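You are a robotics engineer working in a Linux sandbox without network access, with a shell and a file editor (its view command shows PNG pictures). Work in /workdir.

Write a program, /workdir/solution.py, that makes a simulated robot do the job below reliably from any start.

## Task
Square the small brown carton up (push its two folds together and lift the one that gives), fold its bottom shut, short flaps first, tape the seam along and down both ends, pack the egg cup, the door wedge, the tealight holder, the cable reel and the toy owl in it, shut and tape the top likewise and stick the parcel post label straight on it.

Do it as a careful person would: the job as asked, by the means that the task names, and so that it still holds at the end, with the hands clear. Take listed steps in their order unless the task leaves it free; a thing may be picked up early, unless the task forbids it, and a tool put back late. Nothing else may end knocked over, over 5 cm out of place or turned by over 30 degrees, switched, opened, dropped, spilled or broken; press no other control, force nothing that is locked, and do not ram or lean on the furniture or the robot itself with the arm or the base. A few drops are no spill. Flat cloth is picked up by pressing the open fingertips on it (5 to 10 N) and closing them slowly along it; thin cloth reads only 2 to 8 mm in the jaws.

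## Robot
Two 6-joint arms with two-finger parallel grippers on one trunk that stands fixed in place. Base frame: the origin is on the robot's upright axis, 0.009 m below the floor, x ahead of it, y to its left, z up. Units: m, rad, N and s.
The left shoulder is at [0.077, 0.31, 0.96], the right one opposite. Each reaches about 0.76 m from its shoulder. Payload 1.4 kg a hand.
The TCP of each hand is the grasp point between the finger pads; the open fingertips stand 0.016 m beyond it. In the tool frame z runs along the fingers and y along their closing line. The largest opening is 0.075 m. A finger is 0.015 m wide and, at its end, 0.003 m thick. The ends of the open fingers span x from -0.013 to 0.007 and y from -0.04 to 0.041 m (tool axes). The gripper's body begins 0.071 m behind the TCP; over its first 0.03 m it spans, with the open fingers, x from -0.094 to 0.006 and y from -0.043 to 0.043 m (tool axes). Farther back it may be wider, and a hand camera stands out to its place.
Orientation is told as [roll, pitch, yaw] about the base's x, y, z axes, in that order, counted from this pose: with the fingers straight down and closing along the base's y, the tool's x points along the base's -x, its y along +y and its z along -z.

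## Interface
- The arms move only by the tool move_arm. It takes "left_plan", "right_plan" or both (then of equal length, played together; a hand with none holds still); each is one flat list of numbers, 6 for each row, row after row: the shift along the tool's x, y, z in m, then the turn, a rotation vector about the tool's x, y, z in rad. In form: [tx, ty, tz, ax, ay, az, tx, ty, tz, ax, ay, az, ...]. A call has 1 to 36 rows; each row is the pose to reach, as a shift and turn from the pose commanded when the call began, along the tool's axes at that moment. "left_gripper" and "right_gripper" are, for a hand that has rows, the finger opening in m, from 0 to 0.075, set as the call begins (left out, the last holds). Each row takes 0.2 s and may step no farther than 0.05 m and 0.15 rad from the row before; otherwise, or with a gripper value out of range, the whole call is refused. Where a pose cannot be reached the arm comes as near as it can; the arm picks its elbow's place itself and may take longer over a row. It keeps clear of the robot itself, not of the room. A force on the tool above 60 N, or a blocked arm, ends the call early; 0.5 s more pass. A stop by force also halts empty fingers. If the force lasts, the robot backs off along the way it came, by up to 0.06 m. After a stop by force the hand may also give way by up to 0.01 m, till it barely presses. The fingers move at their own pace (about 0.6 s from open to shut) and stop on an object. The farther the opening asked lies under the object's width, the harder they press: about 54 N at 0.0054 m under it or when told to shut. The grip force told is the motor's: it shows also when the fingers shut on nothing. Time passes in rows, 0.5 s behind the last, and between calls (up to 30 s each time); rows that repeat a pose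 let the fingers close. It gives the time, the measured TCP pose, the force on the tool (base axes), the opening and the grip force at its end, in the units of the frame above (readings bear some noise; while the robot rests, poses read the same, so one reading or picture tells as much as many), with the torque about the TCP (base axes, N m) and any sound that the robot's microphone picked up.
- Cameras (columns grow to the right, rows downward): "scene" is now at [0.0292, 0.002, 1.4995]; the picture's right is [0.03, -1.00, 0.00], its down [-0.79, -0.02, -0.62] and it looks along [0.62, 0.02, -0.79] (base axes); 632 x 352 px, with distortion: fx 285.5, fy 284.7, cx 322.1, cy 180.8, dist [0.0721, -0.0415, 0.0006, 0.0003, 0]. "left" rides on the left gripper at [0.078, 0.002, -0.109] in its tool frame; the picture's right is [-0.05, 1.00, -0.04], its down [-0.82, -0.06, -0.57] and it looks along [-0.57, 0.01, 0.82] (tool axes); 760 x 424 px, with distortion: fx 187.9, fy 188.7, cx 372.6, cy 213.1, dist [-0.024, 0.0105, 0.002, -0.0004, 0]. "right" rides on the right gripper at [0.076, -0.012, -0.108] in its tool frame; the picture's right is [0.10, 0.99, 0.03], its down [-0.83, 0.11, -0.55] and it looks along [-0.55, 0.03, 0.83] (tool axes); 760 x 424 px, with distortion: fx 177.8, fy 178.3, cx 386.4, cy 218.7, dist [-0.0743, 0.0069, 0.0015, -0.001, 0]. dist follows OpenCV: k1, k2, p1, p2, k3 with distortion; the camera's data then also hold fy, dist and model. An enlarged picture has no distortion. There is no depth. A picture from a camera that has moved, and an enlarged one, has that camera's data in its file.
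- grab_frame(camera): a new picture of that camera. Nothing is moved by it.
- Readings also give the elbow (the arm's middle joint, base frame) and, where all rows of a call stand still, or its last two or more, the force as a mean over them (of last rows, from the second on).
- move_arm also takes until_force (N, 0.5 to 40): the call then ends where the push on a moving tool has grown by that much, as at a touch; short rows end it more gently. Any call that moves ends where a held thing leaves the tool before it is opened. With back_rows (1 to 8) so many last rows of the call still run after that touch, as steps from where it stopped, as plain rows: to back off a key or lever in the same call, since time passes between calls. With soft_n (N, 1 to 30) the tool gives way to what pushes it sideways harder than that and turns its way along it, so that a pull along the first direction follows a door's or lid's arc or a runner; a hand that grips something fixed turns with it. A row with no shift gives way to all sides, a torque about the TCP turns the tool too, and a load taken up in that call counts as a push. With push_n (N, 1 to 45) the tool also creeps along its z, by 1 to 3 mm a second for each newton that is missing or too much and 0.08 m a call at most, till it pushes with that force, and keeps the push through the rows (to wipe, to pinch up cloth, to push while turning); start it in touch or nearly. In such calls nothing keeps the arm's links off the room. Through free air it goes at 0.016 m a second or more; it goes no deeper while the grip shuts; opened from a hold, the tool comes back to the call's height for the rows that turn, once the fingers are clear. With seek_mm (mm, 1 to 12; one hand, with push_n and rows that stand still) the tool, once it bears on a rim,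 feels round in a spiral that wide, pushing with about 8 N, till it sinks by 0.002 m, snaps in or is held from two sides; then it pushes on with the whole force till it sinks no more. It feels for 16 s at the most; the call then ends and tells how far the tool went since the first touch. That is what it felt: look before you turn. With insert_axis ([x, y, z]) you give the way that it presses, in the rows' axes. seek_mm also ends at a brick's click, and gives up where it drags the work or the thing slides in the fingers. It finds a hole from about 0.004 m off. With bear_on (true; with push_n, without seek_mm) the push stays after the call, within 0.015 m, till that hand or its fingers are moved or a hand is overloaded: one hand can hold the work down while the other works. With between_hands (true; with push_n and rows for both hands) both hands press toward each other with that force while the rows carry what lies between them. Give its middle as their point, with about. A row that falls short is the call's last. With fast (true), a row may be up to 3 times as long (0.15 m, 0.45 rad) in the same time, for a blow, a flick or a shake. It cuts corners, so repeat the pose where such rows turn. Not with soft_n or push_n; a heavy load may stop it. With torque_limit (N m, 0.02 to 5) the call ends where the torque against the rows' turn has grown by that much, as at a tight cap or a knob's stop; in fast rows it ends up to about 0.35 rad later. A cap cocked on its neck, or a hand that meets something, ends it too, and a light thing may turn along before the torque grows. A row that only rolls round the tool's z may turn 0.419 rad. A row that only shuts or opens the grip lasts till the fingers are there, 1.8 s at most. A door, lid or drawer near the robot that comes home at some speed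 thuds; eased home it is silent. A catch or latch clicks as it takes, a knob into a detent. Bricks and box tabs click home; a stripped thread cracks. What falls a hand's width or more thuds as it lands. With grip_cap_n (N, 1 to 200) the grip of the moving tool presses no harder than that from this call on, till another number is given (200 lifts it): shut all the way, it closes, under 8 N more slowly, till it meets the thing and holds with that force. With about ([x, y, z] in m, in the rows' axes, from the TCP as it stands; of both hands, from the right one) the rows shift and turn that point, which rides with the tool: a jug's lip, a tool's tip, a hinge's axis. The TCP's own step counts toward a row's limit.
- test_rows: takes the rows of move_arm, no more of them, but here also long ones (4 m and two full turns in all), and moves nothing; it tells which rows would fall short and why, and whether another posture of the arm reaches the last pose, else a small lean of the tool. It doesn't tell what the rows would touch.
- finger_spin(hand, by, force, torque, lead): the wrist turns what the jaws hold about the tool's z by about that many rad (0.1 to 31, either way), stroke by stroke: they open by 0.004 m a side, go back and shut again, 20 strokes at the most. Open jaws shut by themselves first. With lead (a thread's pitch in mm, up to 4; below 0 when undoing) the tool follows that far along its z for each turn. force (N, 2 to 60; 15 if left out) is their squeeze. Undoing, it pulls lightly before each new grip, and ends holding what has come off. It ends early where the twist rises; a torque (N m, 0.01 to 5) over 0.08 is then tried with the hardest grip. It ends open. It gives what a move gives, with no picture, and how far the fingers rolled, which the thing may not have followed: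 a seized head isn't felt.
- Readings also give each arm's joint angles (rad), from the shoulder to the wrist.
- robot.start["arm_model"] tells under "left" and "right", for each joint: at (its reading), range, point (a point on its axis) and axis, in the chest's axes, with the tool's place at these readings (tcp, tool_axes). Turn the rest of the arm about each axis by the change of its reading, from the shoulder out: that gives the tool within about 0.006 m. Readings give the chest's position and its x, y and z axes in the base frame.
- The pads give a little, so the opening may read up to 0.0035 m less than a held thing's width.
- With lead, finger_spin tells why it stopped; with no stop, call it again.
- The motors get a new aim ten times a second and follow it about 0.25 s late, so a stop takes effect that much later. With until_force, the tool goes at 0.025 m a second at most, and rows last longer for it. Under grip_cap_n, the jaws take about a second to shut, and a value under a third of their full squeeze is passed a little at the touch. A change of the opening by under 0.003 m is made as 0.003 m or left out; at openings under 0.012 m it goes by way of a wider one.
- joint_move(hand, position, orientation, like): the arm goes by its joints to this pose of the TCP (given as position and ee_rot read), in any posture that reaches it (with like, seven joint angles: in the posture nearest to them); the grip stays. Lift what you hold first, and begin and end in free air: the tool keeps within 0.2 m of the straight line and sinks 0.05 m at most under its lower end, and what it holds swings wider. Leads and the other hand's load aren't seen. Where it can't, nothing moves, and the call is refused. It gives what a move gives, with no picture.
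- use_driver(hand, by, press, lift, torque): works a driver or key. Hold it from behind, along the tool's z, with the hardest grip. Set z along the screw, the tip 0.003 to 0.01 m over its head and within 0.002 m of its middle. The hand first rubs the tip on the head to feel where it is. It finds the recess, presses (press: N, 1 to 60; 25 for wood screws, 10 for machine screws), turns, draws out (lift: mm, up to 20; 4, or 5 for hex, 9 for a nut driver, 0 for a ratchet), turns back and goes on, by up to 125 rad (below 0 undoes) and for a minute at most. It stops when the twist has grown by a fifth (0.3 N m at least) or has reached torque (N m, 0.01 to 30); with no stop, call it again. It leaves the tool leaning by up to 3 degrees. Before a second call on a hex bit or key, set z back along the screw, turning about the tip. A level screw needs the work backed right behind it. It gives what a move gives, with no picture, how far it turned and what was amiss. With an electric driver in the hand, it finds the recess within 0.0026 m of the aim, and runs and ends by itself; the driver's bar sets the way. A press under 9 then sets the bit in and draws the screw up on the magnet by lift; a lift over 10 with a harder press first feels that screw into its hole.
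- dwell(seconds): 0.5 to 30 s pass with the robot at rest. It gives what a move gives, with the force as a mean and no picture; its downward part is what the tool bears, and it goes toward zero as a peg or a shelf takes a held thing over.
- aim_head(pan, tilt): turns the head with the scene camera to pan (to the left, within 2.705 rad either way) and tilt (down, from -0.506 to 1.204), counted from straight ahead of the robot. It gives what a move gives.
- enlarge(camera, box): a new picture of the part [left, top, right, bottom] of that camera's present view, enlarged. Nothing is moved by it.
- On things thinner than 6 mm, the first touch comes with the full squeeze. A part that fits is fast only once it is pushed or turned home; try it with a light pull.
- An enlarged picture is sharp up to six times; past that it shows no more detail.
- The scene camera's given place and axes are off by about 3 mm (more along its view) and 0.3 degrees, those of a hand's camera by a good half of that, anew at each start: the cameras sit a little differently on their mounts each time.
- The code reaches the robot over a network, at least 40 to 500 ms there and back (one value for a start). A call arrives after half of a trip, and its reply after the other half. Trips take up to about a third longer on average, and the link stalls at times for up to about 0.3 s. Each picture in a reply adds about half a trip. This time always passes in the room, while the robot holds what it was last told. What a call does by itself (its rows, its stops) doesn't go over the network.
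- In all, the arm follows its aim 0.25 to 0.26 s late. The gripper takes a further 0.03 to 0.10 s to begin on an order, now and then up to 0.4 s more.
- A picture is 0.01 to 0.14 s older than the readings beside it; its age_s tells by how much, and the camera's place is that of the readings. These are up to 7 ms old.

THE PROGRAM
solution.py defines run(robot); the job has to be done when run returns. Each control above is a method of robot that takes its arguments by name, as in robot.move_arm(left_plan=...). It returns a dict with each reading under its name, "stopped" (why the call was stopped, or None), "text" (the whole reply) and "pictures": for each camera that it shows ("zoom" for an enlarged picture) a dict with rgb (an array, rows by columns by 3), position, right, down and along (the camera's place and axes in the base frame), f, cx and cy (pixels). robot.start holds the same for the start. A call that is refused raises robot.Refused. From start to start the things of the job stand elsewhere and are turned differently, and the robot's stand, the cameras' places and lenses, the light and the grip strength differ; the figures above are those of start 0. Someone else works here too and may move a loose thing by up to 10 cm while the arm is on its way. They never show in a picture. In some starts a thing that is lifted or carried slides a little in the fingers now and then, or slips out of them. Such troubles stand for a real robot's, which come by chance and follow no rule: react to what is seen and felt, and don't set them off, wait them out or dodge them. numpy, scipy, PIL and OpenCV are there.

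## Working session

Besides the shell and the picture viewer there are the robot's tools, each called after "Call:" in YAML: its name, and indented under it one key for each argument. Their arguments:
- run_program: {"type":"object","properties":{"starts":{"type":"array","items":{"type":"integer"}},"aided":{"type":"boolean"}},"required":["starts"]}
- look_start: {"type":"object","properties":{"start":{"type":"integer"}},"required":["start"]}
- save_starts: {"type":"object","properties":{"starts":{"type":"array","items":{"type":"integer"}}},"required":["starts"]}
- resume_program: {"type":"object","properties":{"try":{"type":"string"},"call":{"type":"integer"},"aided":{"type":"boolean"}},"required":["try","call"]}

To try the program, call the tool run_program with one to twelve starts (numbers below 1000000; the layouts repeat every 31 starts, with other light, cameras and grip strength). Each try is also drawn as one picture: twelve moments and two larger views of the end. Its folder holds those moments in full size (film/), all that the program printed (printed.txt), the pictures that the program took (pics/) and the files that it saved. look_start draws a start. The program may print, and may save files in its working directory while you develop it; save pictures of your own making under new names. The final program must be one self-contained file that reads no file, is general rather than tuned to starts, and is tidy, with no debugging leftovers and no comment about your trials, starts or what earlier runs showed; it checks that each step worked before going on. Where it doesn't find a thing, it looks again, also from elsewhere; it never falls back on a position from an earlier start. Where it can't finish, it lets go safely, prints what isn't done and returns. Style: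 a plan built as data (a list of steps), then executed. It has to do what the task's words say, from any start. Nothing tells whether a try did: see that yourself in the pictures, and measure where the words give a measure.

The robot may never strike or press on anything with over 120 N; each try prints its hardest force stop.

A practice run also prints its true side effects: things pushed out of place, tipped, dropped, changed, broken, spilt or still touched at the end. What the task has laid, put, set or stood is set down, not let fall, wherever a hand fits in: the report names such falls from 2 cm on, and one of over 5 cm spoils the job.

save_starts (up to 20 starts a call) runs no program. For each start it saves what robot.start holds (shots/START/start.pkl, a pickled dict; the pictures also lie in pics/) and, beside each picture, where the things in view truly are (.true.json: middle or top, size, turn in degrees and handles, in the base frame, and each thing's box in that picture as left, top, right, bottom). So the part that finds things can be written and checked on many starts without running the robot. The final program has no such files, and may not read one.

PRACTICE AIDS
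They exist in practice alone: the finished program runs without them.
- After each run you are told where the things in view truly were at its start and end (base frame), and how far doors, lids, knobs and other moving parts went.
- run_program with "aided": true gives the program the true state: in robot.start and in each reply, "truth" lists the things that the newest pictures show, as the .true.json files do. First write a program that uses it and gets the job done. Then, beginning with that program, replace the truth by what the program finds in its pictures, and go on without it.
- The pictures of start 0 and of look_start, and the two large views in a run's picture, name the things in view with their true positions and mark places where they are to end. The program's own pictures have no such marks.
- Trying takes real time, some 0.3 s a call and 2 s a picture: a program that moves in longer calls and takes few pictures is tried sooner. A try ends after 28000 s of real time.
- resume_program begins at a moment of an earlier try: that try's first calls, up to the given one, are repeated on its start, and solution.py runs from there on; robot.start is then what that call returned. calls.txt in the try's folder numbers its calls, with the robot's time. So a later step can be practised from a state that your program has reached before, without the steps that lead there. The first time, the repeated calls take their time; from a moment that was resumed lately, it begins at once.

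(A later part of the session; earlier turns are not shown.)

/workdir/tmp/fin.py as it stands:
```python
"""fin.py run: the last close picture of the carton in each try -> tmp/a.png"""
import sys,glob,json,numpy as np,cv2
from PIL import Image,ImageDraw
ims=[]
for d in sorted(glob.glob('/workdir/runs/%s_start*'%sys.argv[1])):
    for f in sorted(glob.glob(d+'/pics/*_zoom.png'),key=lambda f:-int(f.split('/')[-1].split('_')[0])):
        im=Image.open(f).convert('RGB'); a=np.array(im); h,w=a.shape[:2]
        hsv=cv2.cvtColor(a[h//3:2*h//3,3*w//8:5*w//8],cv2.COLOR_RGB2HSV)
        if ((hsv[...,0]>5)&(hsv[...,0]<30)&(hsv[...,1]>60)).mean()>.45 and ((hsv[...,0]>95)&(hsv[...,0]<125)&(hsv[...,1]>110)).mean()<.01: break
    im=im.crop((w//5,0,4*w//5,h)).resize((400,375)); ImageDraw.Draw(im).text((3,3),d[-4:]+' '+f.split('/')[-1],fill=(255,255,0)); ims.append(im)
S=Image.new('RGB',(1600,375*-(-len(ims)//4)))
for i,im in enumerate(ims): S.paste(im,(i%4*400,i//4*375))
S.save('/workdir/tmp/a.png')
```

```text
truly, at the end (base frame, m): small brown carton middle [0.467, -0.198, 0.797], turned -91.0 degrees; parcel post label middle [0.359, -0.203, 0.851], turned 180.0 degrees; small brown carton right wall middle [0.388, -0.308, 0.797], turned to 89.8 degrees (shut 90.0, open 0.0); small brown carton right top flap middle [0.388, -0.27, 0.844], turned to 90.0 degrees (shut 90.0, open 0.0); blue tape gun middle [0.428, -0.522, 0.774], turned -34.0 degrees; small brown carton back wall middle [0.313, -0.195, 0.797], turned to 90.2 degrees (shut 90.0, open 0.0); small brown carton back top flap middle [0.351, -0.196, 0.848], turned to 90.3 degrees (shut 90.0, open 0.0)
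truly, parts that move: small brown carton back bottom flap turns from 90 (shut) to 0 (open) degrees: 0 at the start, -15 to 90.5 on the way, 90 at the end; small brown carton front bottom flap turns from 90 (shut) to 0 (open) degrees: 0 at the start, -2.1 to 90.4 on the way, 90 at the end; small brown carton back wall turns from 90 (shut) to 0 (open) degrees: 178 at the start, 45 to 178 on the way, 90.2 at the end; small brown carton left bottom flap turns from 90 (shut) to 0 (open) degrees: 0 at the start, -0.5 to 156.7 on the way, 89.7 at the end; small brown carton left wall turns from 90 (shut) to 0 (open) degrees: 2 at the start, 2 to 135 on the way, 89.8 at the end; small brown carton right bottom flap turns from 90 (shut) to 0 (open) degrees: -0 at the start, -0 to 145.7 on the way, 89.7 at the end; small brown carton back top flap turns from 90 (shut) to 0 (open) degrees: 0 at the start, -5.9 to 90.3 on the way, 90.3 at the end; small brown carton front top flap turns from 90 (shut) to 0 (open) degrees: 0 at the start, -0.5 to 90.3 on the way, 90 at the end
pack the toy owl: the toy owl has been moved
The parcel is packed, taped and labelled.

start 1156: the program ran to its end; ended at 2039 s after 736 calls; force stops 0; side effects: none; picture: runs/083_start1156/film.png
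truly, at the start (base frame, m): small brown carton middle [0.377, -0.269, 0.735], turned -77.0 degrees; egg cup middle [0.506, 0.015, 0.759], turned 179.0 degrees; small brown carton inside top [0.333, -0.279, 0.812], turned -77.0 degrees; door wedge middle [0.578, -0.016, 0.754], turned 75.0 degrees; tealight holder middle [0.408, -0.077, 0.753], turned -83.0 degrees; cable reel middle [0.503, -0.077, 0.75], turned -20.0 degrees; toy owl middle [0.398, -0.005, 0.756], turned 76.0 degrees; parcel post label middle [0.628, -0.236, 0.809], turned -86.0 degrees; small brown carton back bottom flap middle [0.323, -0.435, 0.744], turned to 0.0 degrees (shut 90.0, open 0.0); small brown carton front bottom flap middle [0.29, -0.289, 0.735], turned to 0.0 degrees (shut 90.0, open 0.0); small brown carton left bottom flap middle [0.286, -0.254, 0.742], turned to 0.0 degrees (shut 90.0, open 0.0); small brown carton back wall middle [0.41, -0.416, 0.744], turned to 178.0 degrees (shut 90.0, open 0.0); small brown carton left wall middle [0.369, -0.235, 0.742], turned to 2.0 degrees (shut 90.0, open 0.0); small brown carton back top flap middle [0.496, -0.396, 0.744], turned to 0.0 degrees (shut 90.0, open 0.0); small brown carton front top flap middle [0.464, -0.25, 0.735], turned to 0.0 degrees (shut 90.0, open 0.0); small brown carton left top flap middle [0.452, -0.217, 0.742], turned to 0.0 degrees (shut 90.0, open 0.0)
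truly, at the end (base frame, m): small brown carton middle [0.273, -0.387, 0.786], turned 86.0 degrees; egg cup middle [0.341, -0.397, 0.759], turned -3.0 degrees; door wedge middle [0.388, -0.45, 0.757], turned -96.0 degrees; tealight holder middle [0.332, -0.329, 0.756], turned 74.0 degrees; cable reel middle [0.325, -0.446, 0.754], turned 169.0 degrees; parcel post label middle [0.628, -0.236, 0.809], turned -86.0 degrees; small brown carton front top flap middle [0.274, -0.387, 0.875], turned to 0.2 degrees (shut 90.0, open 0.0); small brown carton left top flap middle [0.343, -0.504, 0.871], turned to -0.1 degrees (shut 90.0, open 0.0); small brown carton left wall middle [0.343, -0.504, 0.786], turned to 90.5 degrees (shut 90.0, open 0.0); small brown carton left bottom flap middle [0.346, -0.466, 0.739], turned to 90.0 degrees (shut 90.0, open 0.0); small brown carton right top flap middle [0.357, -0.281, 0.871], turned to 0.2 degrees (shut 90.0, open 0.0); small brown carton back top flap middle [0.428, -0.398, 0.875], turned to -1.4 degrees (shut 90.0, open 0.0); small brown carton right wall middle [0.357, -0.281, 0.786], turned to 90.5 degrees (shut 90.0, open 0.0); small brown carton back bottom flap middle [0.389, -0.395, 0.735], turned to 90.3 degrees (shut 90.0, open 0.0); small brown carton back wall middle [0.427, -0.398, 0.786], turned to 89.5 degrees (shut 90.0, open 0.0); small brown carton right bottom flap middle [0.354, -0.319, 0.739], turned to 90.0 degrees (shut 90.0, open 0.0)
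truly, parts that move: small brown carton back bottom flap turns from 90 (shut) to 0 (open) degrees: 0 at the start, -8.6 to 90.4 on the way, 90.3 at the end; small brown carton front bottom flap turns from 90 (shut) to 0 (open) degrees: 0 at the start, -2.4 to 90.4 on the way, 90.3 at the end; small brown carton left bottom flap turns from 90 (shut) to 0 (open) degrees: 0 at the start, -1.5 to 150.3 on the way, 90 at the end; small brown carton back wall turns from 90 (shut) to 0 (open) degrees: 178 at the start, 45 to 178 on the way, 89.5 at the end; small brown carton left wall turns from 90 (shut) to 0 (open) degrees: 2 at the start, 2 to 135 on the way, 90.5 at the end; small brown carton back top flap turns from 90 (shut) to 0 (open) degrees: 0 at the start, -8.4 to 1.9 on the way, -1.4 at the end; small brown carton front top flap turns from 90 (shut) to 0 (open) degrees: 0 at the start, 0 to 2.1 on the way, 0.2 at the end; small brown carton left top flap turns from 90 (shut) to 0 (open) degrees: 0 at the start, -0.1 to 0 on the way, -0.1 at the end
pack the door wedge: the door wedge has been moved
pack the toy owl: the move was stopped: stopped in row 11 (right hand): the held thing left the tool; the commanded pose is now the measured one
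pack the toy owl: the toy owl is not to be seen
pack the toy owl: the toy owl is not to be seen
pack the toy owl: the toy owl is not to be seen
pack the toy owl: the toy owl is not to be seen
pack the toy owl: the toy owl is not to be seen
pack the toy owl: the toy owl is not to be seen
pack the toy owl: the toy owl is not to be seen
pack the toy owl: the toy owl is not to be seen
pack the toy owl: the toy owl is not to be seen
Not done: pack the toy owl; fold the short top flaps; fold the long top flaps; tape the top seam from one end; turn the carton end for end; tape the top seam from the other end; stick the label on; put the tape gun back.

start 1157: the program ran to its end; ended at 2685 s after 863 calls; force stops 0; side effects: none; picture: runs/083_start1157/film.png
truly, at the start (base frame, m): small brown carton middle [0.395, -0.265, 0.738], turned -105.0 degrees; egg cup middle [0.377, 0.096, 0.759], turned 172.0 degrees; small brown carton inside top [0.352, -0.254, 0.814], turned -105.0 degrees; door wedge middle [0.533, 0.141, 0.756], turned 92.0 degrees; tealight holder middle [0.451, 0.164, 0.755], turned -132.0 degrees; cable reel middle [0.442, 0.072, 0.752], turned 114.0 degrees; toy owl middle [0.388, 0.149, 0.76], turned -179.0 degrees; parcel post label middle [0.674, -0.197, 0.811], turned -82.0 degrees; small brown carton left bottom flap middle [0.322, -0.21, 0.744], turned to 0.0 degrees (shut 90.0, open 0.0); small brown carton front bottom flap middle [0.309, -0.243, 0.738], turned to 0.0 degrees (shut 90.0, open 0.0); small brown carton left wall middle [0.404, -0.231, 0.744], turned to 2.0 degrees (shut 90.0, open 0.0); small brown carton back bottom flap middle [0.271, -0.388, 0.747], turned to 0.0 degrees (shut 90.0,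 open 0.0); small brown carton left top flap middle [0.486, -0.253, 0.744], turned to 0.0 degrees (shut 90.0, open 0.0); small brown carton back wall middle [0.357, -0.41, 0.747], turned to 178.0 degrees (shut 90.0, open 0.0); small brown carton front top flap middle [0.481, -0.288, 0.738], turned to 0.0 degrees (shut 90.0, open 0.0); small brown carton back top flap middle [0.443, -0.433, 0.747], turned to 0.0 degrees (shut 90.0, open 0.0)
truly, at the end (base frame, m): small brown carton middle [0.46, -0.187, 0.788], turned -87.0 degrees; small brown carton inside top [0.383, -0.191, 0.744], turned -87.0 degrees; toy owl middle [0.349, -0.232, 0.763], turned 105.0 degrees; parcel post label middle [0.347, -0.19, 0.842], turned 4.0 degrees; small brown carton right wall middle [0.389, -0.302, 0.788], turned to 90.1 degrees (shut 90.0, open 0.0); small brown carton right top flap middle [0.387, -0.264, 0.835], turned to 90.0 degrees (shut 90.0, open 0.0); small brown carton back wall middle [0.307, -0.194, 0.788], turned to 89.9 degrees (shut 90.0, open 0.0); small brown carton back top flap middle [0.345, -0.192, 0.839], turned to 90.3 degrees (shut 90.0, open 0.0)
truly, parts that move: small brown carton left bottom flap turns from 90 (shut) to 0 (open) degrees: 0 at the start, -0.7 to 154.4 on the way, 89.7 at the end; small brown carton front bottom flap turns from 90 (shut) to 0 (open) degrees: 0 at the start, -2.5 to 90.8 on the way, 90 at the end; small brown carton left wall turns from 90 (shut) to 0 (open) degrees: 2 at the start, 2 to 135 on the way, 90.1 at the end; small brown carton back bottom flap turns from 90 (shut) to 0 (open) degrees: 0 at the start, -16.9 to 90.9 on the way, 90 at the end; small brown carton left top flap turns from 90 (shut) to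 0 (open) degrees: 0 at the start, -1.4 to 138.6 on the way, 90 at the end; small brown carton back wall turns from 90 (shut) to 0 (open) degrees: 178 at the start, 45 to 178 on the way, 89.9 at the end; small brown carton front top flap turns from 90 (shut) to 0 (open) degrees: 0 at the start, -1.2 to 90.3 on the way, 90.2 at the end; small brown carton back top flap turns from 90 (shut) to 0 (open) degrees: 0 at the start, -10.4 to 90.4 on the way, 90.3 at the end
pack the door wedge: the door wedge is not in the hand
pack the door wedge: the door wedge is not in the hand
The parcel is packed, taped and labelled.

start 1158: the program ran to its end; ended at 2657 s after 825 calls; force stops 0; side effects: none; picture: runs/083_start1158/film.png
truly, at the start (base frame, m): small brown carton middle [0.465, -0.071, 0.732], turned -101.0 degrees; egg cup middle [0.414, 0.143, 0.756], turned 169.0 degrees; small brown carton inside top [0.421, -0.063, 0.809], turned -101.0 degrees; door wedge middle [0.536, 0.224, 0.751], turned 139.0 degrees; tealight holder middle [0.433, 0.234, 0.751], turned -77.0 degrees; cable reel middle [0.49, 0.175, 0.748], turned 95.0 degrees; toy owl middle [0.382, 0.203, 0.753], turned 17.0 degrees; parcel post label middle [0.712, 0.034, 0.806], turned -88.0 degrees; order tray middle [0.463, 0.199, 0.738], turned 124.0 degrees; small brown carton left bottom flap middle [0.388, -0.02, 0.739], turned to 0.0 degrees (shut 90.0, open 0.0); small brown carton back bottom flap middle [0.348, -0.201, 0.741], turned to 0.0 degrees (shut 90.0, open 0.0); small brown carton front bottom flap middle [0.378, -0.054, 0.732], turned to 0.0 degrees (shut 90.0, open 0.0); small brown carton left wall middle [0.472, -0.037, 0.739], turned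 to 2.0 degrees (shut 90.0, open 0.0); small brown carton back wall middle [0.435, -0.218, 0.741], turned to 178.0 degrees (shut 90.0, open 0.0); small brown carton left top flap middle [0.555, -0.054, 0.739], turned to 0.0 degrees (shut 90.0, open 0.0); small brown carton back top flap middle [0.522, -0.236, 0.741], turned to 0.0 degrees (shut 90.0, open 0.0)
truly, at the end (base frame, m): small brown carton middle [0.524, -0.191, 0.783], turned -85.0 degrees; small brown carton inside top [0.447, -0.198, 0.738], turned -85.0 degrees; toy owl middle [0.414, -0.249, 0.756], turned -23.0 degrees; parcel post label middle [0.413, -0.2, 0.836], turned 6.0 degrees
truly, parts that move: small brown carton left bottom flap turns from 90 (shut) to 0 (open) degrees: 0 at the start, 0 to 159.4 on the way, 89.7 at the end; small brown carton back bottom flap turns from 90 (shut) to 0 (open) degrees: 0 at the start, -18.3 to 90.6 on the way, 90 at the end; small brown carton front bottom flap turns from 90 (shut) to 0 (open) degrees: 0 at the start, -1.5 to 90.5 on the way, 90 at the end; small brown carton left wall turns from 90 (shut) to 0 (open) degrees: 2 at the start, 2 to 135 on the way, 89.9 at the end; small brown carton back wall turns from 90 (shut) to 0 (open) degrees: 178 at the start, 45 to 178 on the way, 90.1 at the end; small brown carton left top flap turns from 90 (shut) to 0 (open) degrees: 0 at the start, -1.6 to 137.3 on the way, 90 at the end; small brown carton back top flap turns from 90 (shut) to 0 (open) degrees: 0 at the start, -15.2 to 90.4 on the way, 90.3 at the end; small brown carton front top flap turns from 90 (shut) to 0 (open) degrees: 0 at the start, -0.2 to 90.3 on the way, 90.2 at the end
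The parcel is packed, taped and labelled.

start 1161: the program ran to its end; ended at 2612 s after 860 calls; force stops 0; side effects: none; picture: runs/083_start1161/film.png
truly, at the start (base frame, m): small brown carton middle [0.467, -0.301, 0.741], turned -69.0 degrees; egg cup middle [0.52, -0.054, 0.763], turned 133.0 degrees; small brown carton inside top [0.425, -0.317, 0.818], turned -69.0 degrees; door wedge middle [0.648, 0.027, 0.759], turned -66.0 degrees; tealight holder middle [0.596, -0.035, 0.76], turned 25.0 degrees; cable reel middle [0.563, 0.032, 0.757], turned 98.0 degrees; toy owl middle [0.499, 0.046, 0.763], turned 29.0 degrees; parcel post label middle [0.716, -0.222, 0.815], turned -65.0 degrees; small brown carton left bottom flap middle [0.375, -0.298, 0.748], turned to 0.0 degrees (shut 90.0, open 0.0); small brown carton front bottom flap middle [0.384, -0.333, 0.741], turned to 0.0 degrees (shut 90.0, open 0.0); small brown carton left wall middle [0.455, -0.269, 0.748], turned to 2.0 degrees (shut 90.0, open 0.0); small brown carton back bottom flap middle [0.436, -0.473, 0.75], turned to 0.0 degrees (shut 90.0, open 0.0); small brown carton left top flap middle [0.534, -0.239, 0.748], turned to 0.0 degrees (shut 90.0, open 0.0); small brown carton back wall middle [0.519, -0.442, 0.75], turned to 178.0 degrees (shut 90.0, open 0.0); small brown carton front top flap middle [0.55, -0.27, 0.741], turned to 0.0 degrees (shut 90.0, open 0.0); small brown carton back top flap middle [0.603, -0.411, 0.75], turned to 0.0 degrees (shut 90.0, open 0.0)
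truly, at the end (base frame, m): small brown carton middle [0.469, -0.248, 0.792], turned -90.0 degrees; small brown carton inside top [0.392, -0.248, 0.747], turned -90.0 degrees; toy owl middle [0.356, -0.276, 0.765], turned 12.0 degrees; parcel post label middle [0.346, -0.257, 0.844], turned 3.0 degrees; small brown carton right top flap middle [0.391, -0.323, 0.839], turned to 90.0 degrees (shut 90.0, open 0.0); small brown carton right wall middle [0.391, -0.361, 0.792], turned to 89.0 degrees (shut 90.0, open 0.0); small brown carton back wall middle [0.315, -0.25, 0.792], turned to 91.0 degrees (shut 90.0, open 0.0); small brown carton back top flap middle [0.354, -0.25, 0.842], turned to 90.3 degrees (shut 90.0, open 0.0)
truly, parts that move: small brown carton left bottom flap turns from 90 (shut) to 0 (open) degrees: 0 at the start, 0 to 147.8 on the way, 89.7 at the end; small brown carton front bottom flap turns from 90 (shut) to 0 (open) degrees: 0 at the start, -1.5 to 90.6 on the way, 90 at the end; small brown carton left wall turns from 90 (shut) to 0 (open) degrees: 2 at the start, 2 to 135 on the way, 89 at the end; small brown carton back bottom flap turns from 90 (shut) to 0 (open) degrees: 0 at the start, -16.8 to 90.7 on the way, 90 at the end; small brown carton left top flap turns from 90 (shut) to 0 (open) degrees: 0 at the start, -1.5 to 141.3 on the way, 90 at the end; small brown carton back wall turns from 90 (shut) to 0 (open) degrees: 178 at the start, 45 to 178 on the way, 91 at the end; small brown carton front top flap turns from 90 (shut) to 0 (open) degrees: 0 at the start, -1.1 to 90.3 on the way, 90.2 at the end; small brown carton back top flap turns from 90 (shut) to 0 (open) degrees: 0 at the start, -21.6 to 90.4 on the way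, 90.3 at the end
pack the egg cup: the egg cup is not in the hand
The parcel is packed, taped and labelled.

start 1169: the program ran to its end; ended at 2532 s after 761 calls; force stops 0; side effects: none; picture: runs/083_start1169/film.png
truly, at the start (base frame, m): small brown carton middle [0.393, -0.171, 0.732], turned -75.0 degrees; egg cup middle [0.484, 0.1, 0.753], turned 12.0 degrees; small brown carton inside top [0.35, -0.183, 0.808], turned -75.0 degrees; door wedge middle [0.343, 0.149, 0.749], turned 41.0 degrees; tealight holder middle [0.37, 0.08, 0.75], turned -138.0 degrees; cable reel middle [0.426, 0.146, 0.746], turned 11.0 degrees; toy owl middle [0.447, 0.05, 0.753], turned -59.0 degrees; parcel post label middle [0.629, -0.025, 0.805], turned -102.0 degrees; order tray middle [0.415, 0.115, 0.738], turned -121.0 degrees; small brown carton left bottom flap middle [0.302, -0.16, 0.738], turned to 0.0 degrees (shut 90.0, open 0.0); small brown carton front bottom flap middle [0.307, -0.195, 0.732], turned to 0.0 degrees (shut 90.0, open 0.0); small brown carton left wall middle [0.384, -0.137, 0.738], turned to 2.0 degrees (shut 90.0, open 0.0); small brown carton left top flap middle [0.465, -0.115, 0.738], turned to 0.0 degrees (shut 90.0, open 0.0); small brown carton front top flap middle [0.478, -0.148, 0.732], turned to 0.0 degrees (shut 90.0, open 0.0); small brown carton back bottom flap middle [0.347, -0.339, 0.741], turned to 0.0 degrees (shut 90.0, open 0.0); small brown carton back wall middle [0.432, -0.316, 0.741], turned to 178.0 degrees (shut 90.0, open 0.0)
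truly, at the end (base frame, m): small brown carton middle [0.468, -0.179, 0.782], turned -84.0 degrees; parcel post label middle [0.361, -0.198, 0.836], turned -174.0 degrees; small brown carton right top flap middle [0.4, -0.26, 0.829], turned to 90.0 degrees (shut 90.0, open 0.0); small brown carton right wall middle [0.404, -0.298, 0.782], turned to 90.5 degrees (shut 90.0, open 0.0); small brown carton back wall middle [0.315, -0.194, 0.782], turned to 89.5 degrees (shut 90.0, open 0.0); small brown carton back top flap middle [0.353, -0.19, 0.833], turned to 90.3 degrees (shut 90.0, open 0.0)
truly, parts that move: small brown carton left bottom flap turns from 90 (shut) to 0 (open) degrees: 0 at the start, -1.4 to 150.8 on the way, 89.7 at the end; small brown carton front bottom flap turns from 90 (shut) to 0 (open) degrees: 0 at the start, -2.3 to 90.4 on the way, 90 at the end; small brown carton left wall turns from 90 (shut) to 0 (open) degrees: 2 at the start, 2 to 135 on the way, 90.5 at the end; small brown carton left top flap turns from 90 (shut) to 0 (open) degrees: 0 at the start, -1.5 to 139.4 on the way, 90 at the end; small brown carton front top flap turns from 90 (shut) to 0 (open) degrees: 0 at the start, -3.2 to 90.4 on the way, 90.2 at the end; small brown carton back bottom flap turns from 90 (shut) to 0 (open) degrees: 0 at the start, -11.1 to 90.4 on the way, 90 at the end; small brown carton back wall turns from 90 (shut) to 0 (open) degrees: 178 at the start, 45 to 178 on the way, 89.5 at the end; small brown carton back top flap turns from 90 (shut) to 0 (open) degrees: 0 at the start, -11.9 to 90.4 on the way, 90.3 at the end
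pack the cable reel: the cable reel is not to be seen in the carton
The parcel is packed, taped and labelled.

start 1171: the program ran to its end; ended at 2534 s after 798 calls; force stops 0; side effects: none; picture: runs/083_start1171/film.png
truly, at the start (base frame, m): small brown carton middle [0.395, -0.141, 0.745], turned -87.0 degrees; egg cup middle [0.504, 0.074, 0.768], turned 45.0 degrees; small brown carton inside top [0.35, -0.144, 0.821], turned -87.0 degrees; door wedge middle [0.489, 0.22, 0.763], turned 176.0 degrees; tealight holder middle [0.516, 0.152, 0.762], turned 101.0 degrees; cable reel middle [0.445, 0.138, 0.759], turned 48.0 degrees; toy owl middle [0.417, 0.086, 0.766], turned 142.0 degrees; parcel post label middle [0.666, -0.142, 0.818], turned -81.0 degrees; small brown carton back bottom flap middle [0.314, -0.296, 0.754], turned to 0.0 degrees (shut 90.0, open 0.0); small brown carton front bottom flap middle [0.306, -0.146, 0.745], turned to 0.0 degrees (shut 90.0, open 0.0); small brown carton back wall middle [0.402, -0.291, 0.754], turned to 178.0 degrees (shut 90.0, open 0.0); small brown carton left bottom flap middle [0.308, -0.111, 0.751], turned to 0.0 degrees (shut 90.0, open 0.0); small brown carton left wall middle [0.393, -0.106, 0.751], turned to 2.0 degrees (shut 90.0, open 0.0); small brown carton back top flap middle [0.491, -0.287, 0.754], turned to 0.0 degrees (shut 90.0, open 0.0); small brown carton front top flap middle [0.484, -0.137, 0.745], turned to 0.0 degrees (shut 90.0, open 0.0); small brown carton left top flap middle [0.478, -0.102, 0.751], turned to 0.0 degrees (shut 90.0, open 0.0)
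truly, at the end (base frame, m): small brown carton middle [0.469, -0.183, 0.795], turned -86.0 degrees; small brown carton inside top [0.392, -0.188, 0.751], turned -86.0 degrees; tealight holder middle [0.421, -0.247, 0.765], turned 48.0 degrees; parcel post label middle [0.371, -0.191, 0.848], turned 4.0 degrees; small brown carton right wall middle [0.399, -0.299, 0.795], turned to 90.4 degrees (shut 90.0, open 0.0); small brown carton right top flap middle [0.397, -0.261, 0.842], turned to 90.0 degrees (shut 90.0, open 0.0); blue tape gun middle [0.458, -0.582, 0.772], turned -49.0 degrees; small brown carton back wall middle [0.315, -0.192, 0.795], turned to 89.6 degrees (shut 90.0, open 0.0); small brown carton back top flap middle [0.353, -0.189, 0.846], turned to 90.3 degrees (shut 90.0, open 0.0)
truly, parts that move: small brown carton back bottom flap turns from 90 (shut) to 0 (open) degrees: 0 at the start, -16.6 to 90.5 on the way, 90 at the end; small brown carton front bottom flap turns from 90 (shut) to 0 (open) degrees: 0 at the start, -1.3 to 90.5 on the way, 90 at the end; small brown carton back wall turns from 90 (shut) to 0 (open) degrees: 178 at the start, 45 to 178 on the way, 89.6 at the end; small brown carton left bottom flap turns from 90 (shut) to 0 (open) degrees: 0 at the start, 0 to 150.8 on the way, 89.7 at the end; small brown carton left wall turns from 90 (shut) to 0 (open) degrees: 2 at the start, 2 to 135 on the way, 90.4 at the end; small brown carton back top flap turns from 90 (shut) to 0 (open) degrees: 0 at the start, -19.3 to 90.4 on the way, 90.3 at the end; small brown carton front top flap turns from 90 (shut) to 0 (open) degrees: 0 at the start, -1.3 to 90.3 on the way, 90.2 at the end; small brown carton left top flap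 turns from 90 (shut) to 0 (open) degrees: 0 at the start, -2.6 to 140.5 on the way, 90 at the end
The parcel is packed, taped and labelled.

start 1172: the program ran to its end; ended at 2447 s after 824 calls; force stops 0; side effects: none; picture: runs/083_start1172/film.png
truly, at the start (base frame, m): small brown carton middle [0.502, -0.166, 0.738], turned -102.0 degrees; egg cup middle [0.568, 0.148, 0.762], turned -91.0 degrees; small brown carton inside top [0.459, -0.156, 0.815], turned -102.0 degrees; door wedge middle [0.62, 0.126, 0.758], turned -123.0 degrees; tealight holder middle [0.48, 0.115, 0.757], turned -164.0 degrees; cable reel middle [0.538, 0.093, 0.753], turned -146.0 degrees; toy owl middle [0.479, 0.214, 0.759], turned 14.0 degrees; parcel post label middle [0.753, -0.085, 0.812], turned -91.0 degrees; small brown carton left bottom flap middle [0.427, -0.114, 0.745], turned to 0.0 degrees (shut 90.0, open 0.0); small brown carton front bottom flap middle [0.416, -0.147, 0.738], turned to 0.0 degrees (shut 90.0, open 0.0); small brown carton back bottom flap middle [0.385, -0.294, 0.747], turned to 0.0 degrees (shut 90.0, open 0.0); small brown carton left wall middle [0.51, -0.131, 0.745], turned to 2.0 degrees (shut 90.0, open 0.0); small brown carton right bottom flap middle [0.381, -0.329, 0.741], turned to -0.0 degrees (shut 90.0, open 0.0); small brown carton back wall middle [0.472, -0.312, 0.747], turned to 178.0 degrees (shut 90.0, open 0.0); small brown carton left top flap middle [0.593, -0.149, 0.745], turned to 0.0 degrees (shut 90.0, open 0.0); small brown carton front top flap middle [0.589, -0.184, 0.738], turned to 0.0 degrees (shut 90.0, open 0.0)
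truly, at the end (base frame, m): small brown carton middle [0.548, -0.183, 0.789], turned -85.0 degrees; small brown carton inside top [0.472, -0.19, 0.744], turned -85.0 degrees; toy owl middle [0.442, -0.241, 0.762], turned 46.0 degrees; parcel post label middle [0.44, -0.188, 0.842], turned 5.0 degrees
truly, parts that move: small brown carton left bottom flap turns from 90 (shut) to 0 (open) degrees: 0 at the start, -0.5 to 152.6 on the way, 89.7 at the end; small brown carton front bottom flap turns from 90 (shut) to 0 (open) degrees: 0 at the start, -0.5 to 90.5 on the way, 90 at the end; small brown carton back bottom flap turns from 90 (shut) to 0 (open) degrees: 0 at the start, -16.1 to 90.5 on the way, 90 at the end; small brown carton left wall turns from 90 (shut) to 0 (open) degrees: 2 at the start, 2 to 135 on the way, 89.7 at the end; small brown carton right bottom flap turns from 90 (shut) to 0 (open) degrees: -0 at the start, -0 to 143.8 on the way, 89.7 at the end; small brown carton back wall turns from 90 (shut) to 0 (open) degrees: 178 at the start, 45 to 178 on the way, 90.3 at the end; small brown carton left top flap turns from 90 (shut) to 0 (open) degrees: 0 at the start, -0.4 to 140.5 on the way, 90 at the end; small brown carton front top flap turns from 90 (shut) to 0 (open) degrees: 0 at the start, -0.7 to 90.6 on the way, 90.2 at the end
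pack the cable reel: the cable reel is not in the hand
The parcel is packed, taped and labelled.

start 1173: the program ran to its end; ended at 2614 s after 885 calls; force stops 0; side effects: none; picture: runs/083_start1173/film.png
truly, at the start (base frame, m): small brown carton middle [0.493, -0.22, 0.749], turned -82.0 degrees; egg cup middle [0.583, 0.066, 0.773], turned -121.0 degrees; small brown carton inside top [0.448, -0.227, 0.826], turned -82.0 degrees; door wedge middle [0.723, 0.182, 0.766], turned -21.0 degrees; tealight holder middle [0.641, 0.165, 0.766], turned 80.0 degrees; cable reel middle [0.69, 0.116, 0.765], turned -115.0 degrees; toy owl middle [0.648, 0.03, 0.771], turned -59.0 degrees; parcel post label middle [0.726, -0.19, 0.823], turned -96.0 degrees; small brown carton back bottom flap middle [0.426, -0.381, 0.758], turned to 0.0 degrees (shut 90.0, open 0.0); small brown carton back wall middle [0.514, -0.369, 0.758], turned to 178.0 degrees (shut 90.0, open 0.0); small brown carton front bottom flap middle [0.405, -0.233, 0.749], turned to 0.0 degrees (shut 90.0, open 0.0); blue tape gun middle [0.526, -0.594, 0.776], turned 6.0 degrees; small brown carton left bottom flap middle [0.404, -0.197, 0.756], turned to 0.0 degrees (shut 90.0, open 0.0); small brown carton back top flap middle [0.602, -0.356, 0.758], turned to 0.0 degrees (shut 90.0, open 0.0); small brown carton left wall middle [0.488, -0.186, 0.756], turned to 2.0 degrees (shut 90.0, open 0.0)
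truly, at the end (base frame, m): small brown carton middle [0.521, -0.197, 0.8], turned -85.0 degrees; small brown carton inside top [0.445, -0.204, 0.755], turned -85.0 degrees; toy owl middle [0.413, -0.254, 0.774], turned -95.0 degrees; parcel post label middle [0.405, -0.202, 0.853], turned 5.0 degrees
truly, parts that move: small brown carton back bottom flap turns from 90 (shut) to 0 (open) degrees: 0 at the start, -18 to 90.4 on the way, 90 at the end; small brown carton back wall turns from 90 (shut) to 0 (open) degrees: 178 at the start, 45 to 178 on the way, 90.3 at the end; small brown carton front bottom flap turns from 90 (shut) to 0 (open) degrees: 0 at the start, -0.5 to 90.4 on the way, 90 at the end; small brown carton left bottom flap turns from 90 (shut) to 0 (open) degrees: 0 at the start, -0.8 to 144.2 on the way, 89.7 at the end; small brown carton back top flap turns from 90 (shut) to 0 (open) degrees: 0 at the start, -15.6 to 90.7 on the way, 90.3 at the end; small brown carton left wall turns from 90 (shut) to 0 (open) degrees: 2 at the start, 2 to 135 on the way, 89.7 at the end; small brown carton left top flap turns from 90 (shut) to 0 (open) degrees: 0 at the start, -1.6 to 137.7 on the way, 90 at the end; small brown carton front top flap turns from 90 (shut) to 0 (open) degrees: 0 at the start, -0.7 to 90.4 on the way, 90.2 at the end
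fold the long top flaps: a flap does not give
The parcel is packed, taped and labelled.
```

```bash
cd /workdir && cmp solution.py old/final_083.py && echo same && wc solution.py && python3 tmp/fin.py 083 && ls runs/083_start1156 && tail -30 runs/083_start1156/printed.txt
```

```text
same
  2639  16880 133500 solution.py
calls.txt
film
film.png
pics
printed.txt
solution.py
pack the door wedge: the door wedge has been moved
pack the toy owl: the move was stopped: stopped in row 11 (right hand): the held thing left the tool; the commanded pose is now the measured one
pack the toy owl: the toy owl is not to be seen
pack the toy owl: the toy owl is not to be seen
pack the toy owl: the toy owl is not to be seen
pack the toy owl: the toy owl is not to be seen
pack the toy owl: the toy owl is not to be seen
pack the toy owl: the toy owl is not to be seen
pack the toy owl: the toy owl is not to be seen
pack the toy owl: the toy owl is not to be seen
pack the toy owl: the toy owl is not to be seen
Not done: pack the toy owl; fold the short top flaps; fold the long top flaps; tape the top seam from one end; turn the carton end for end; tape the top seam from the other end; stick the label on; put the tape gun back.
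```

View /workdir/runs/083_start1156/film.png

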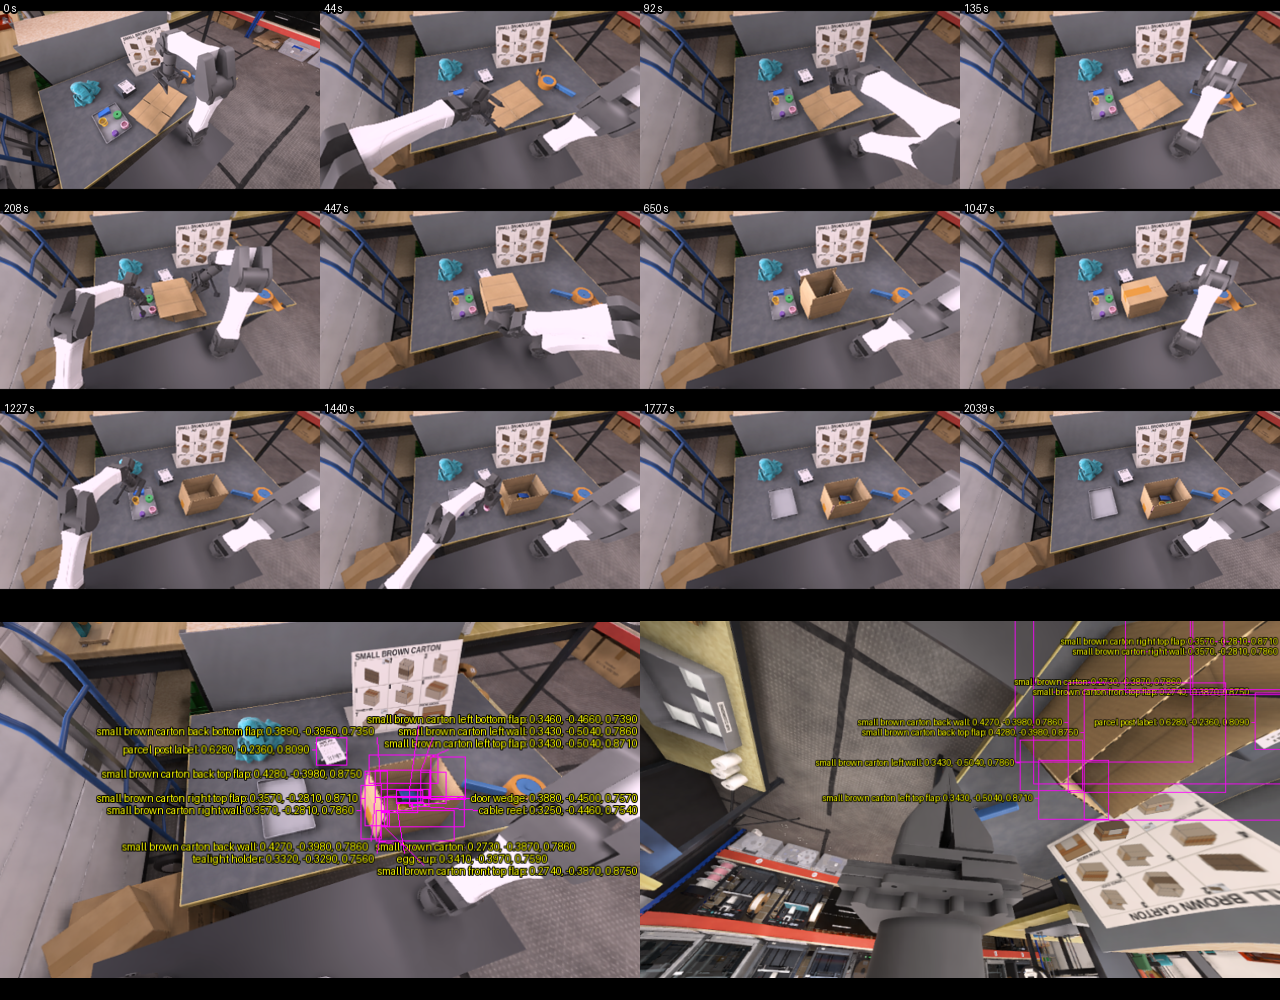

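View /workdir/tmp/a.png

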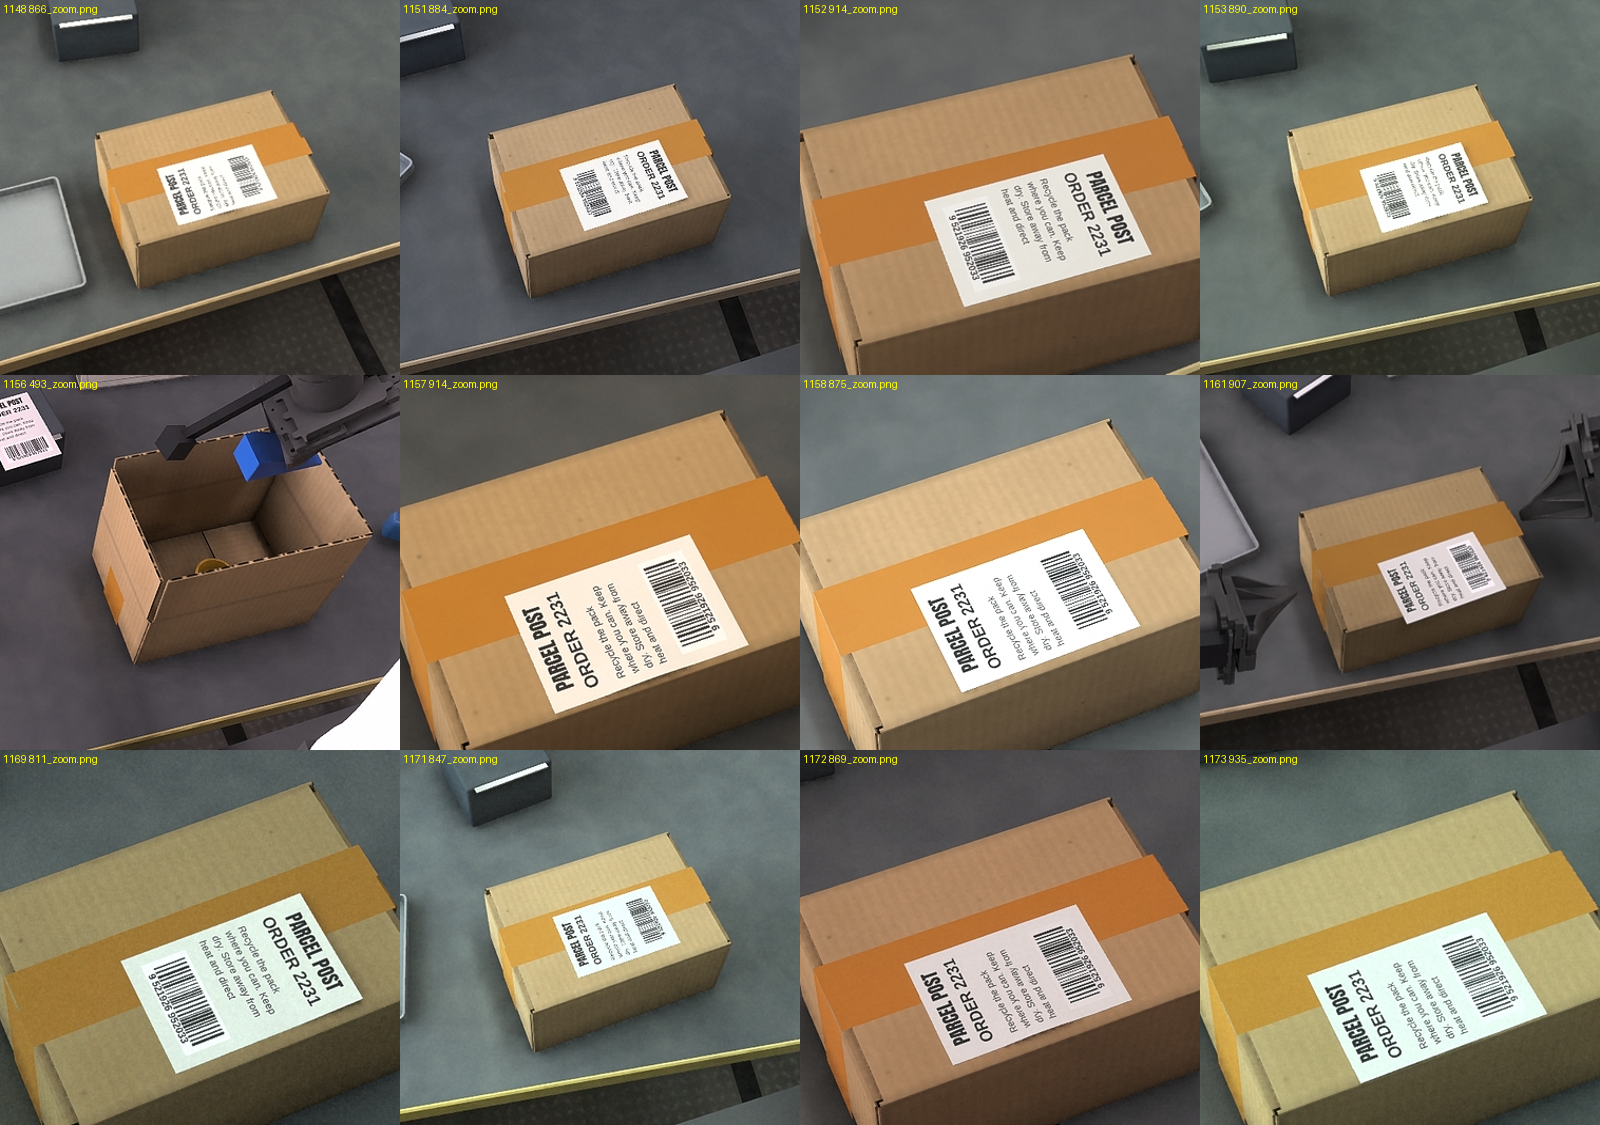

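```bash
cd /workdir && cat tmp/fin.py; cat tmp/u.py; ls runs/083_start1156/pics | grep png | tail -80 | tr '\n' ' '; grep -n "left the tool" runs/083_start1156/calls.txt | cut -c1-300
```

```text
"""fin.py run: the last close picture of the carton in each try -> tmp/a.png"""
import sys,glob,json,numpy as np,cv2
from PIL import Image,ImageDraw
ims=[]
for d in sorted(glob.glob('/workdir/runs/%s_start*'%sys.argv[1])):
    for f in sorted(glob.glob(d+'/pics/*_zoom.png'),key=lambda f:-int(f.split('/')[-1].split('_')[0])):
        im=Image.open(f).convert('RGB'); a=np.array(im); h,w=a.shape[:2]
        hsv=cv2.cvtColor(a[h//3:2*h//3,3*w//8:5*w//8],cv2.COLOR_RGB2HSV)
        if ((hsv[...,0]>5)&(hsv[...,0]<30)&(hsv[...,1]>60)).mean()>.45 and ((hsv[...,0]>95)&(hsv[...,0]<125)&(hsv[...,1]>110)).mean()<.01: break
    im=im.crop((w//5,0,4*w//5,h)).resize((400,375)); ImageDraw.Draw(im).text((3,3),d[-4:]+' '+f.split('/')[-1],fill=(255,255,0)); ims.append(im)
S=Image.new('RGB',(1600,375*-(-len(ims)//4)))
for i,im in enumerate(ims): S.paste(im,(i%4*400,i//4*375))
S.save('/workdir/tmp/a.png')
"""u.py cols width run pic-numbers... (unaided runs' pics) -> tmp/a.png"""
import sys,glob
from PIL import Image,ImageDraw
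c,w=int(sys.argv[1]),int(sys.argv[2]); ims=[]
for a in sys.argv[3:]:
    if 's' in a: run=a.replace('s','_start'); continue
    lo,hi=(a.split('-')*2)[:2]
    for n in range(int(lo),int(hi)+1):
        for f in sorted(glob.glob('/workdir/runs/%s/pics/%03d_*.png'%(run,n))):
            im=Image.open(f).convert('RGB').resize((w,w*9//16)); ImageDraw.Draw(im).text((3,3),run[9:]+' '+f.split('/')[-1][:-4],fill=(255,255,0)); ims.append(im)
S=Image.new('RGB',(c*w,-(-len(ims)//c)*(w*9//16)))
for i,im in enumerate(ims): S.paste(im,(i%c*w,i//c*(w*9//16)))
S.save('/workdir/tmp/a.png')
618_zoom.png 619_zoom.png 621_right.png 623_zoom.png 624_zoom.png 625_zoom.png 626_zoom.png 628_left.png 631_left.png 634_right.png 639_zoom.png 640_zoom.png 643_right.png 645_zoom.png 646_zoom.png 647_zoom.png 648_zoom.png 650_left.png 653_left.png 656_right.png 661_zoom.png 662_zoom.png 664_right.png 666_zoom.png 667_zoom.png 668_zoom.png 669_zoom.png 671_left.png 674_left.png 677_right.png 683_zoom.png 684_zoom.png 686_right.png 688_zoom.png 689_zoom.png 690_zoom.png 691_zoom.png 693_left.png 697_left.png 701_right.png 706_zoom.png 707_zoom.png 709_right.png 711_zoom.png 712_zoom.png 713_zoom.png 714_zoom.png 716_left.png 720_left.png 725_right.png 730_zoom.png 731_zoom.png 733_right.png 735_zoom.png 736_zoom.png 737_zoom.png 738_zoom.png 741_left.png 745_left.png 748_right.png 753_zoom.png 754_zoom.png 756_right.png 758_zoom.png 759_zoom.png 760_zoom.png 761_zoom.png 763_left.png 767_left.png 770_right.png 775_zoom.png 776_zoom.png 778_right.png 780_zoom.png 781_zoom.png 782_zoom.png 783_zoom.png 785_left.png 788_left.png 791_right.png 
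```

```bash
cd /workdir && ls runs/083_start1156/pics | grep png | awk -F_ '$1>=545 && $1<=640' | tr '\n' ' '; sed -n '560,620p' runs/083_start1156/calls.txt | cut -c1-160; python3 tmp/u.py 4 480 083s1156 570-615
```

```text
546_right.png 548_right.png 550_right.png 552_zoom.png 553_zoom.png 554_zoom.png 555_zoom.png 558_right.png 566_zoom.png 574_right.png 576_right.png 578_right.png 580_zoom.png 581_zoom.png 582_zoom.png 583_zoom.png 585_right.png 596_zoom.png 597_zoom.png 600_right.png 602_zoom.png 603_zoom.png 604_zoom.png 605_zoom.png 607_left.png 610_left.png 613_right.png 618_zoom.png 619_zoom.png 621_right.png 623_zoom.png 624_zoom.png 625_zoom.png 626_zoom.png 628_left.png 631_left.png 634_right.png 639_zoom.png 640_zoom.png 560 1630.4 s move_arm
561 1631.3 s joint_move
562 1632.1 s joint_move
563 1632.3 s enlarge
564 1632.7 s enlarge
565 1639.9 s move_arm
566 1640.1 s grab_frame
567 1646.7 s move_arm
568 1646.8 s enlarge
569 1647.4 s enlarge
570 1647.7 s enlarge
571 1647.9 s enlarge
572 1653.5 s move_arm
573 1653.6 s grab_frame
574 1658.7 s move_arm
575 1662.9 s move_arm
576 1663.1 s grab_frame
577 1666.8 s move_arm
578 1671.9 s move_arm
579 1672.0 s grab_frame
580 1676.6 s move_arm
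581 1677.5 s move_arm
582 1678.4 s joint_move
583 1679.3 s joint_move
584 1679.5 s enlarge
585 1679.8 s enlarge
586 1687.5 s move_arm
587 1687.6 s grab_frame
588 1694.6 s move_arm
589 1694.8 s enlarge
590 1695.4 s enlarge
591 1695.6 s enlarge
592 1695.9 s enlarge
593 1700.6 s move_arm
594 1700.8 s grab_frame
595 1705.0 s move_arm
596 1709.8 s move_arm
597 1710.0 s grab_frame
598 1714.4 s move_arm
599 1721.4 s move_arm
600 1721.6 s grab_frame
601 1728.2 s move_arm
602 1729.1 s move_arm
603 1730.0 s joint_move
604 1730.9 s joint_move
605 1731.0 s enlarge
606 1731.4 s enlarge
607 1738.9 s move_arm
608 1739.0 s grab_frame
609 1745.2 s move_arm
610 1745.4 s enlarge
611 1745.9 s enlarge
612 1746.1 s enlarge
613 1746.4 s enlarge
614 1750.5 s move_arm
615 1750.6 s grab_frame
616 1754.4 s move_arm
617 1758.6 s move_arm
618 1758.8 s grab_frame
619 1762.5 s move_arm
620 1769.5 s move_arm
```

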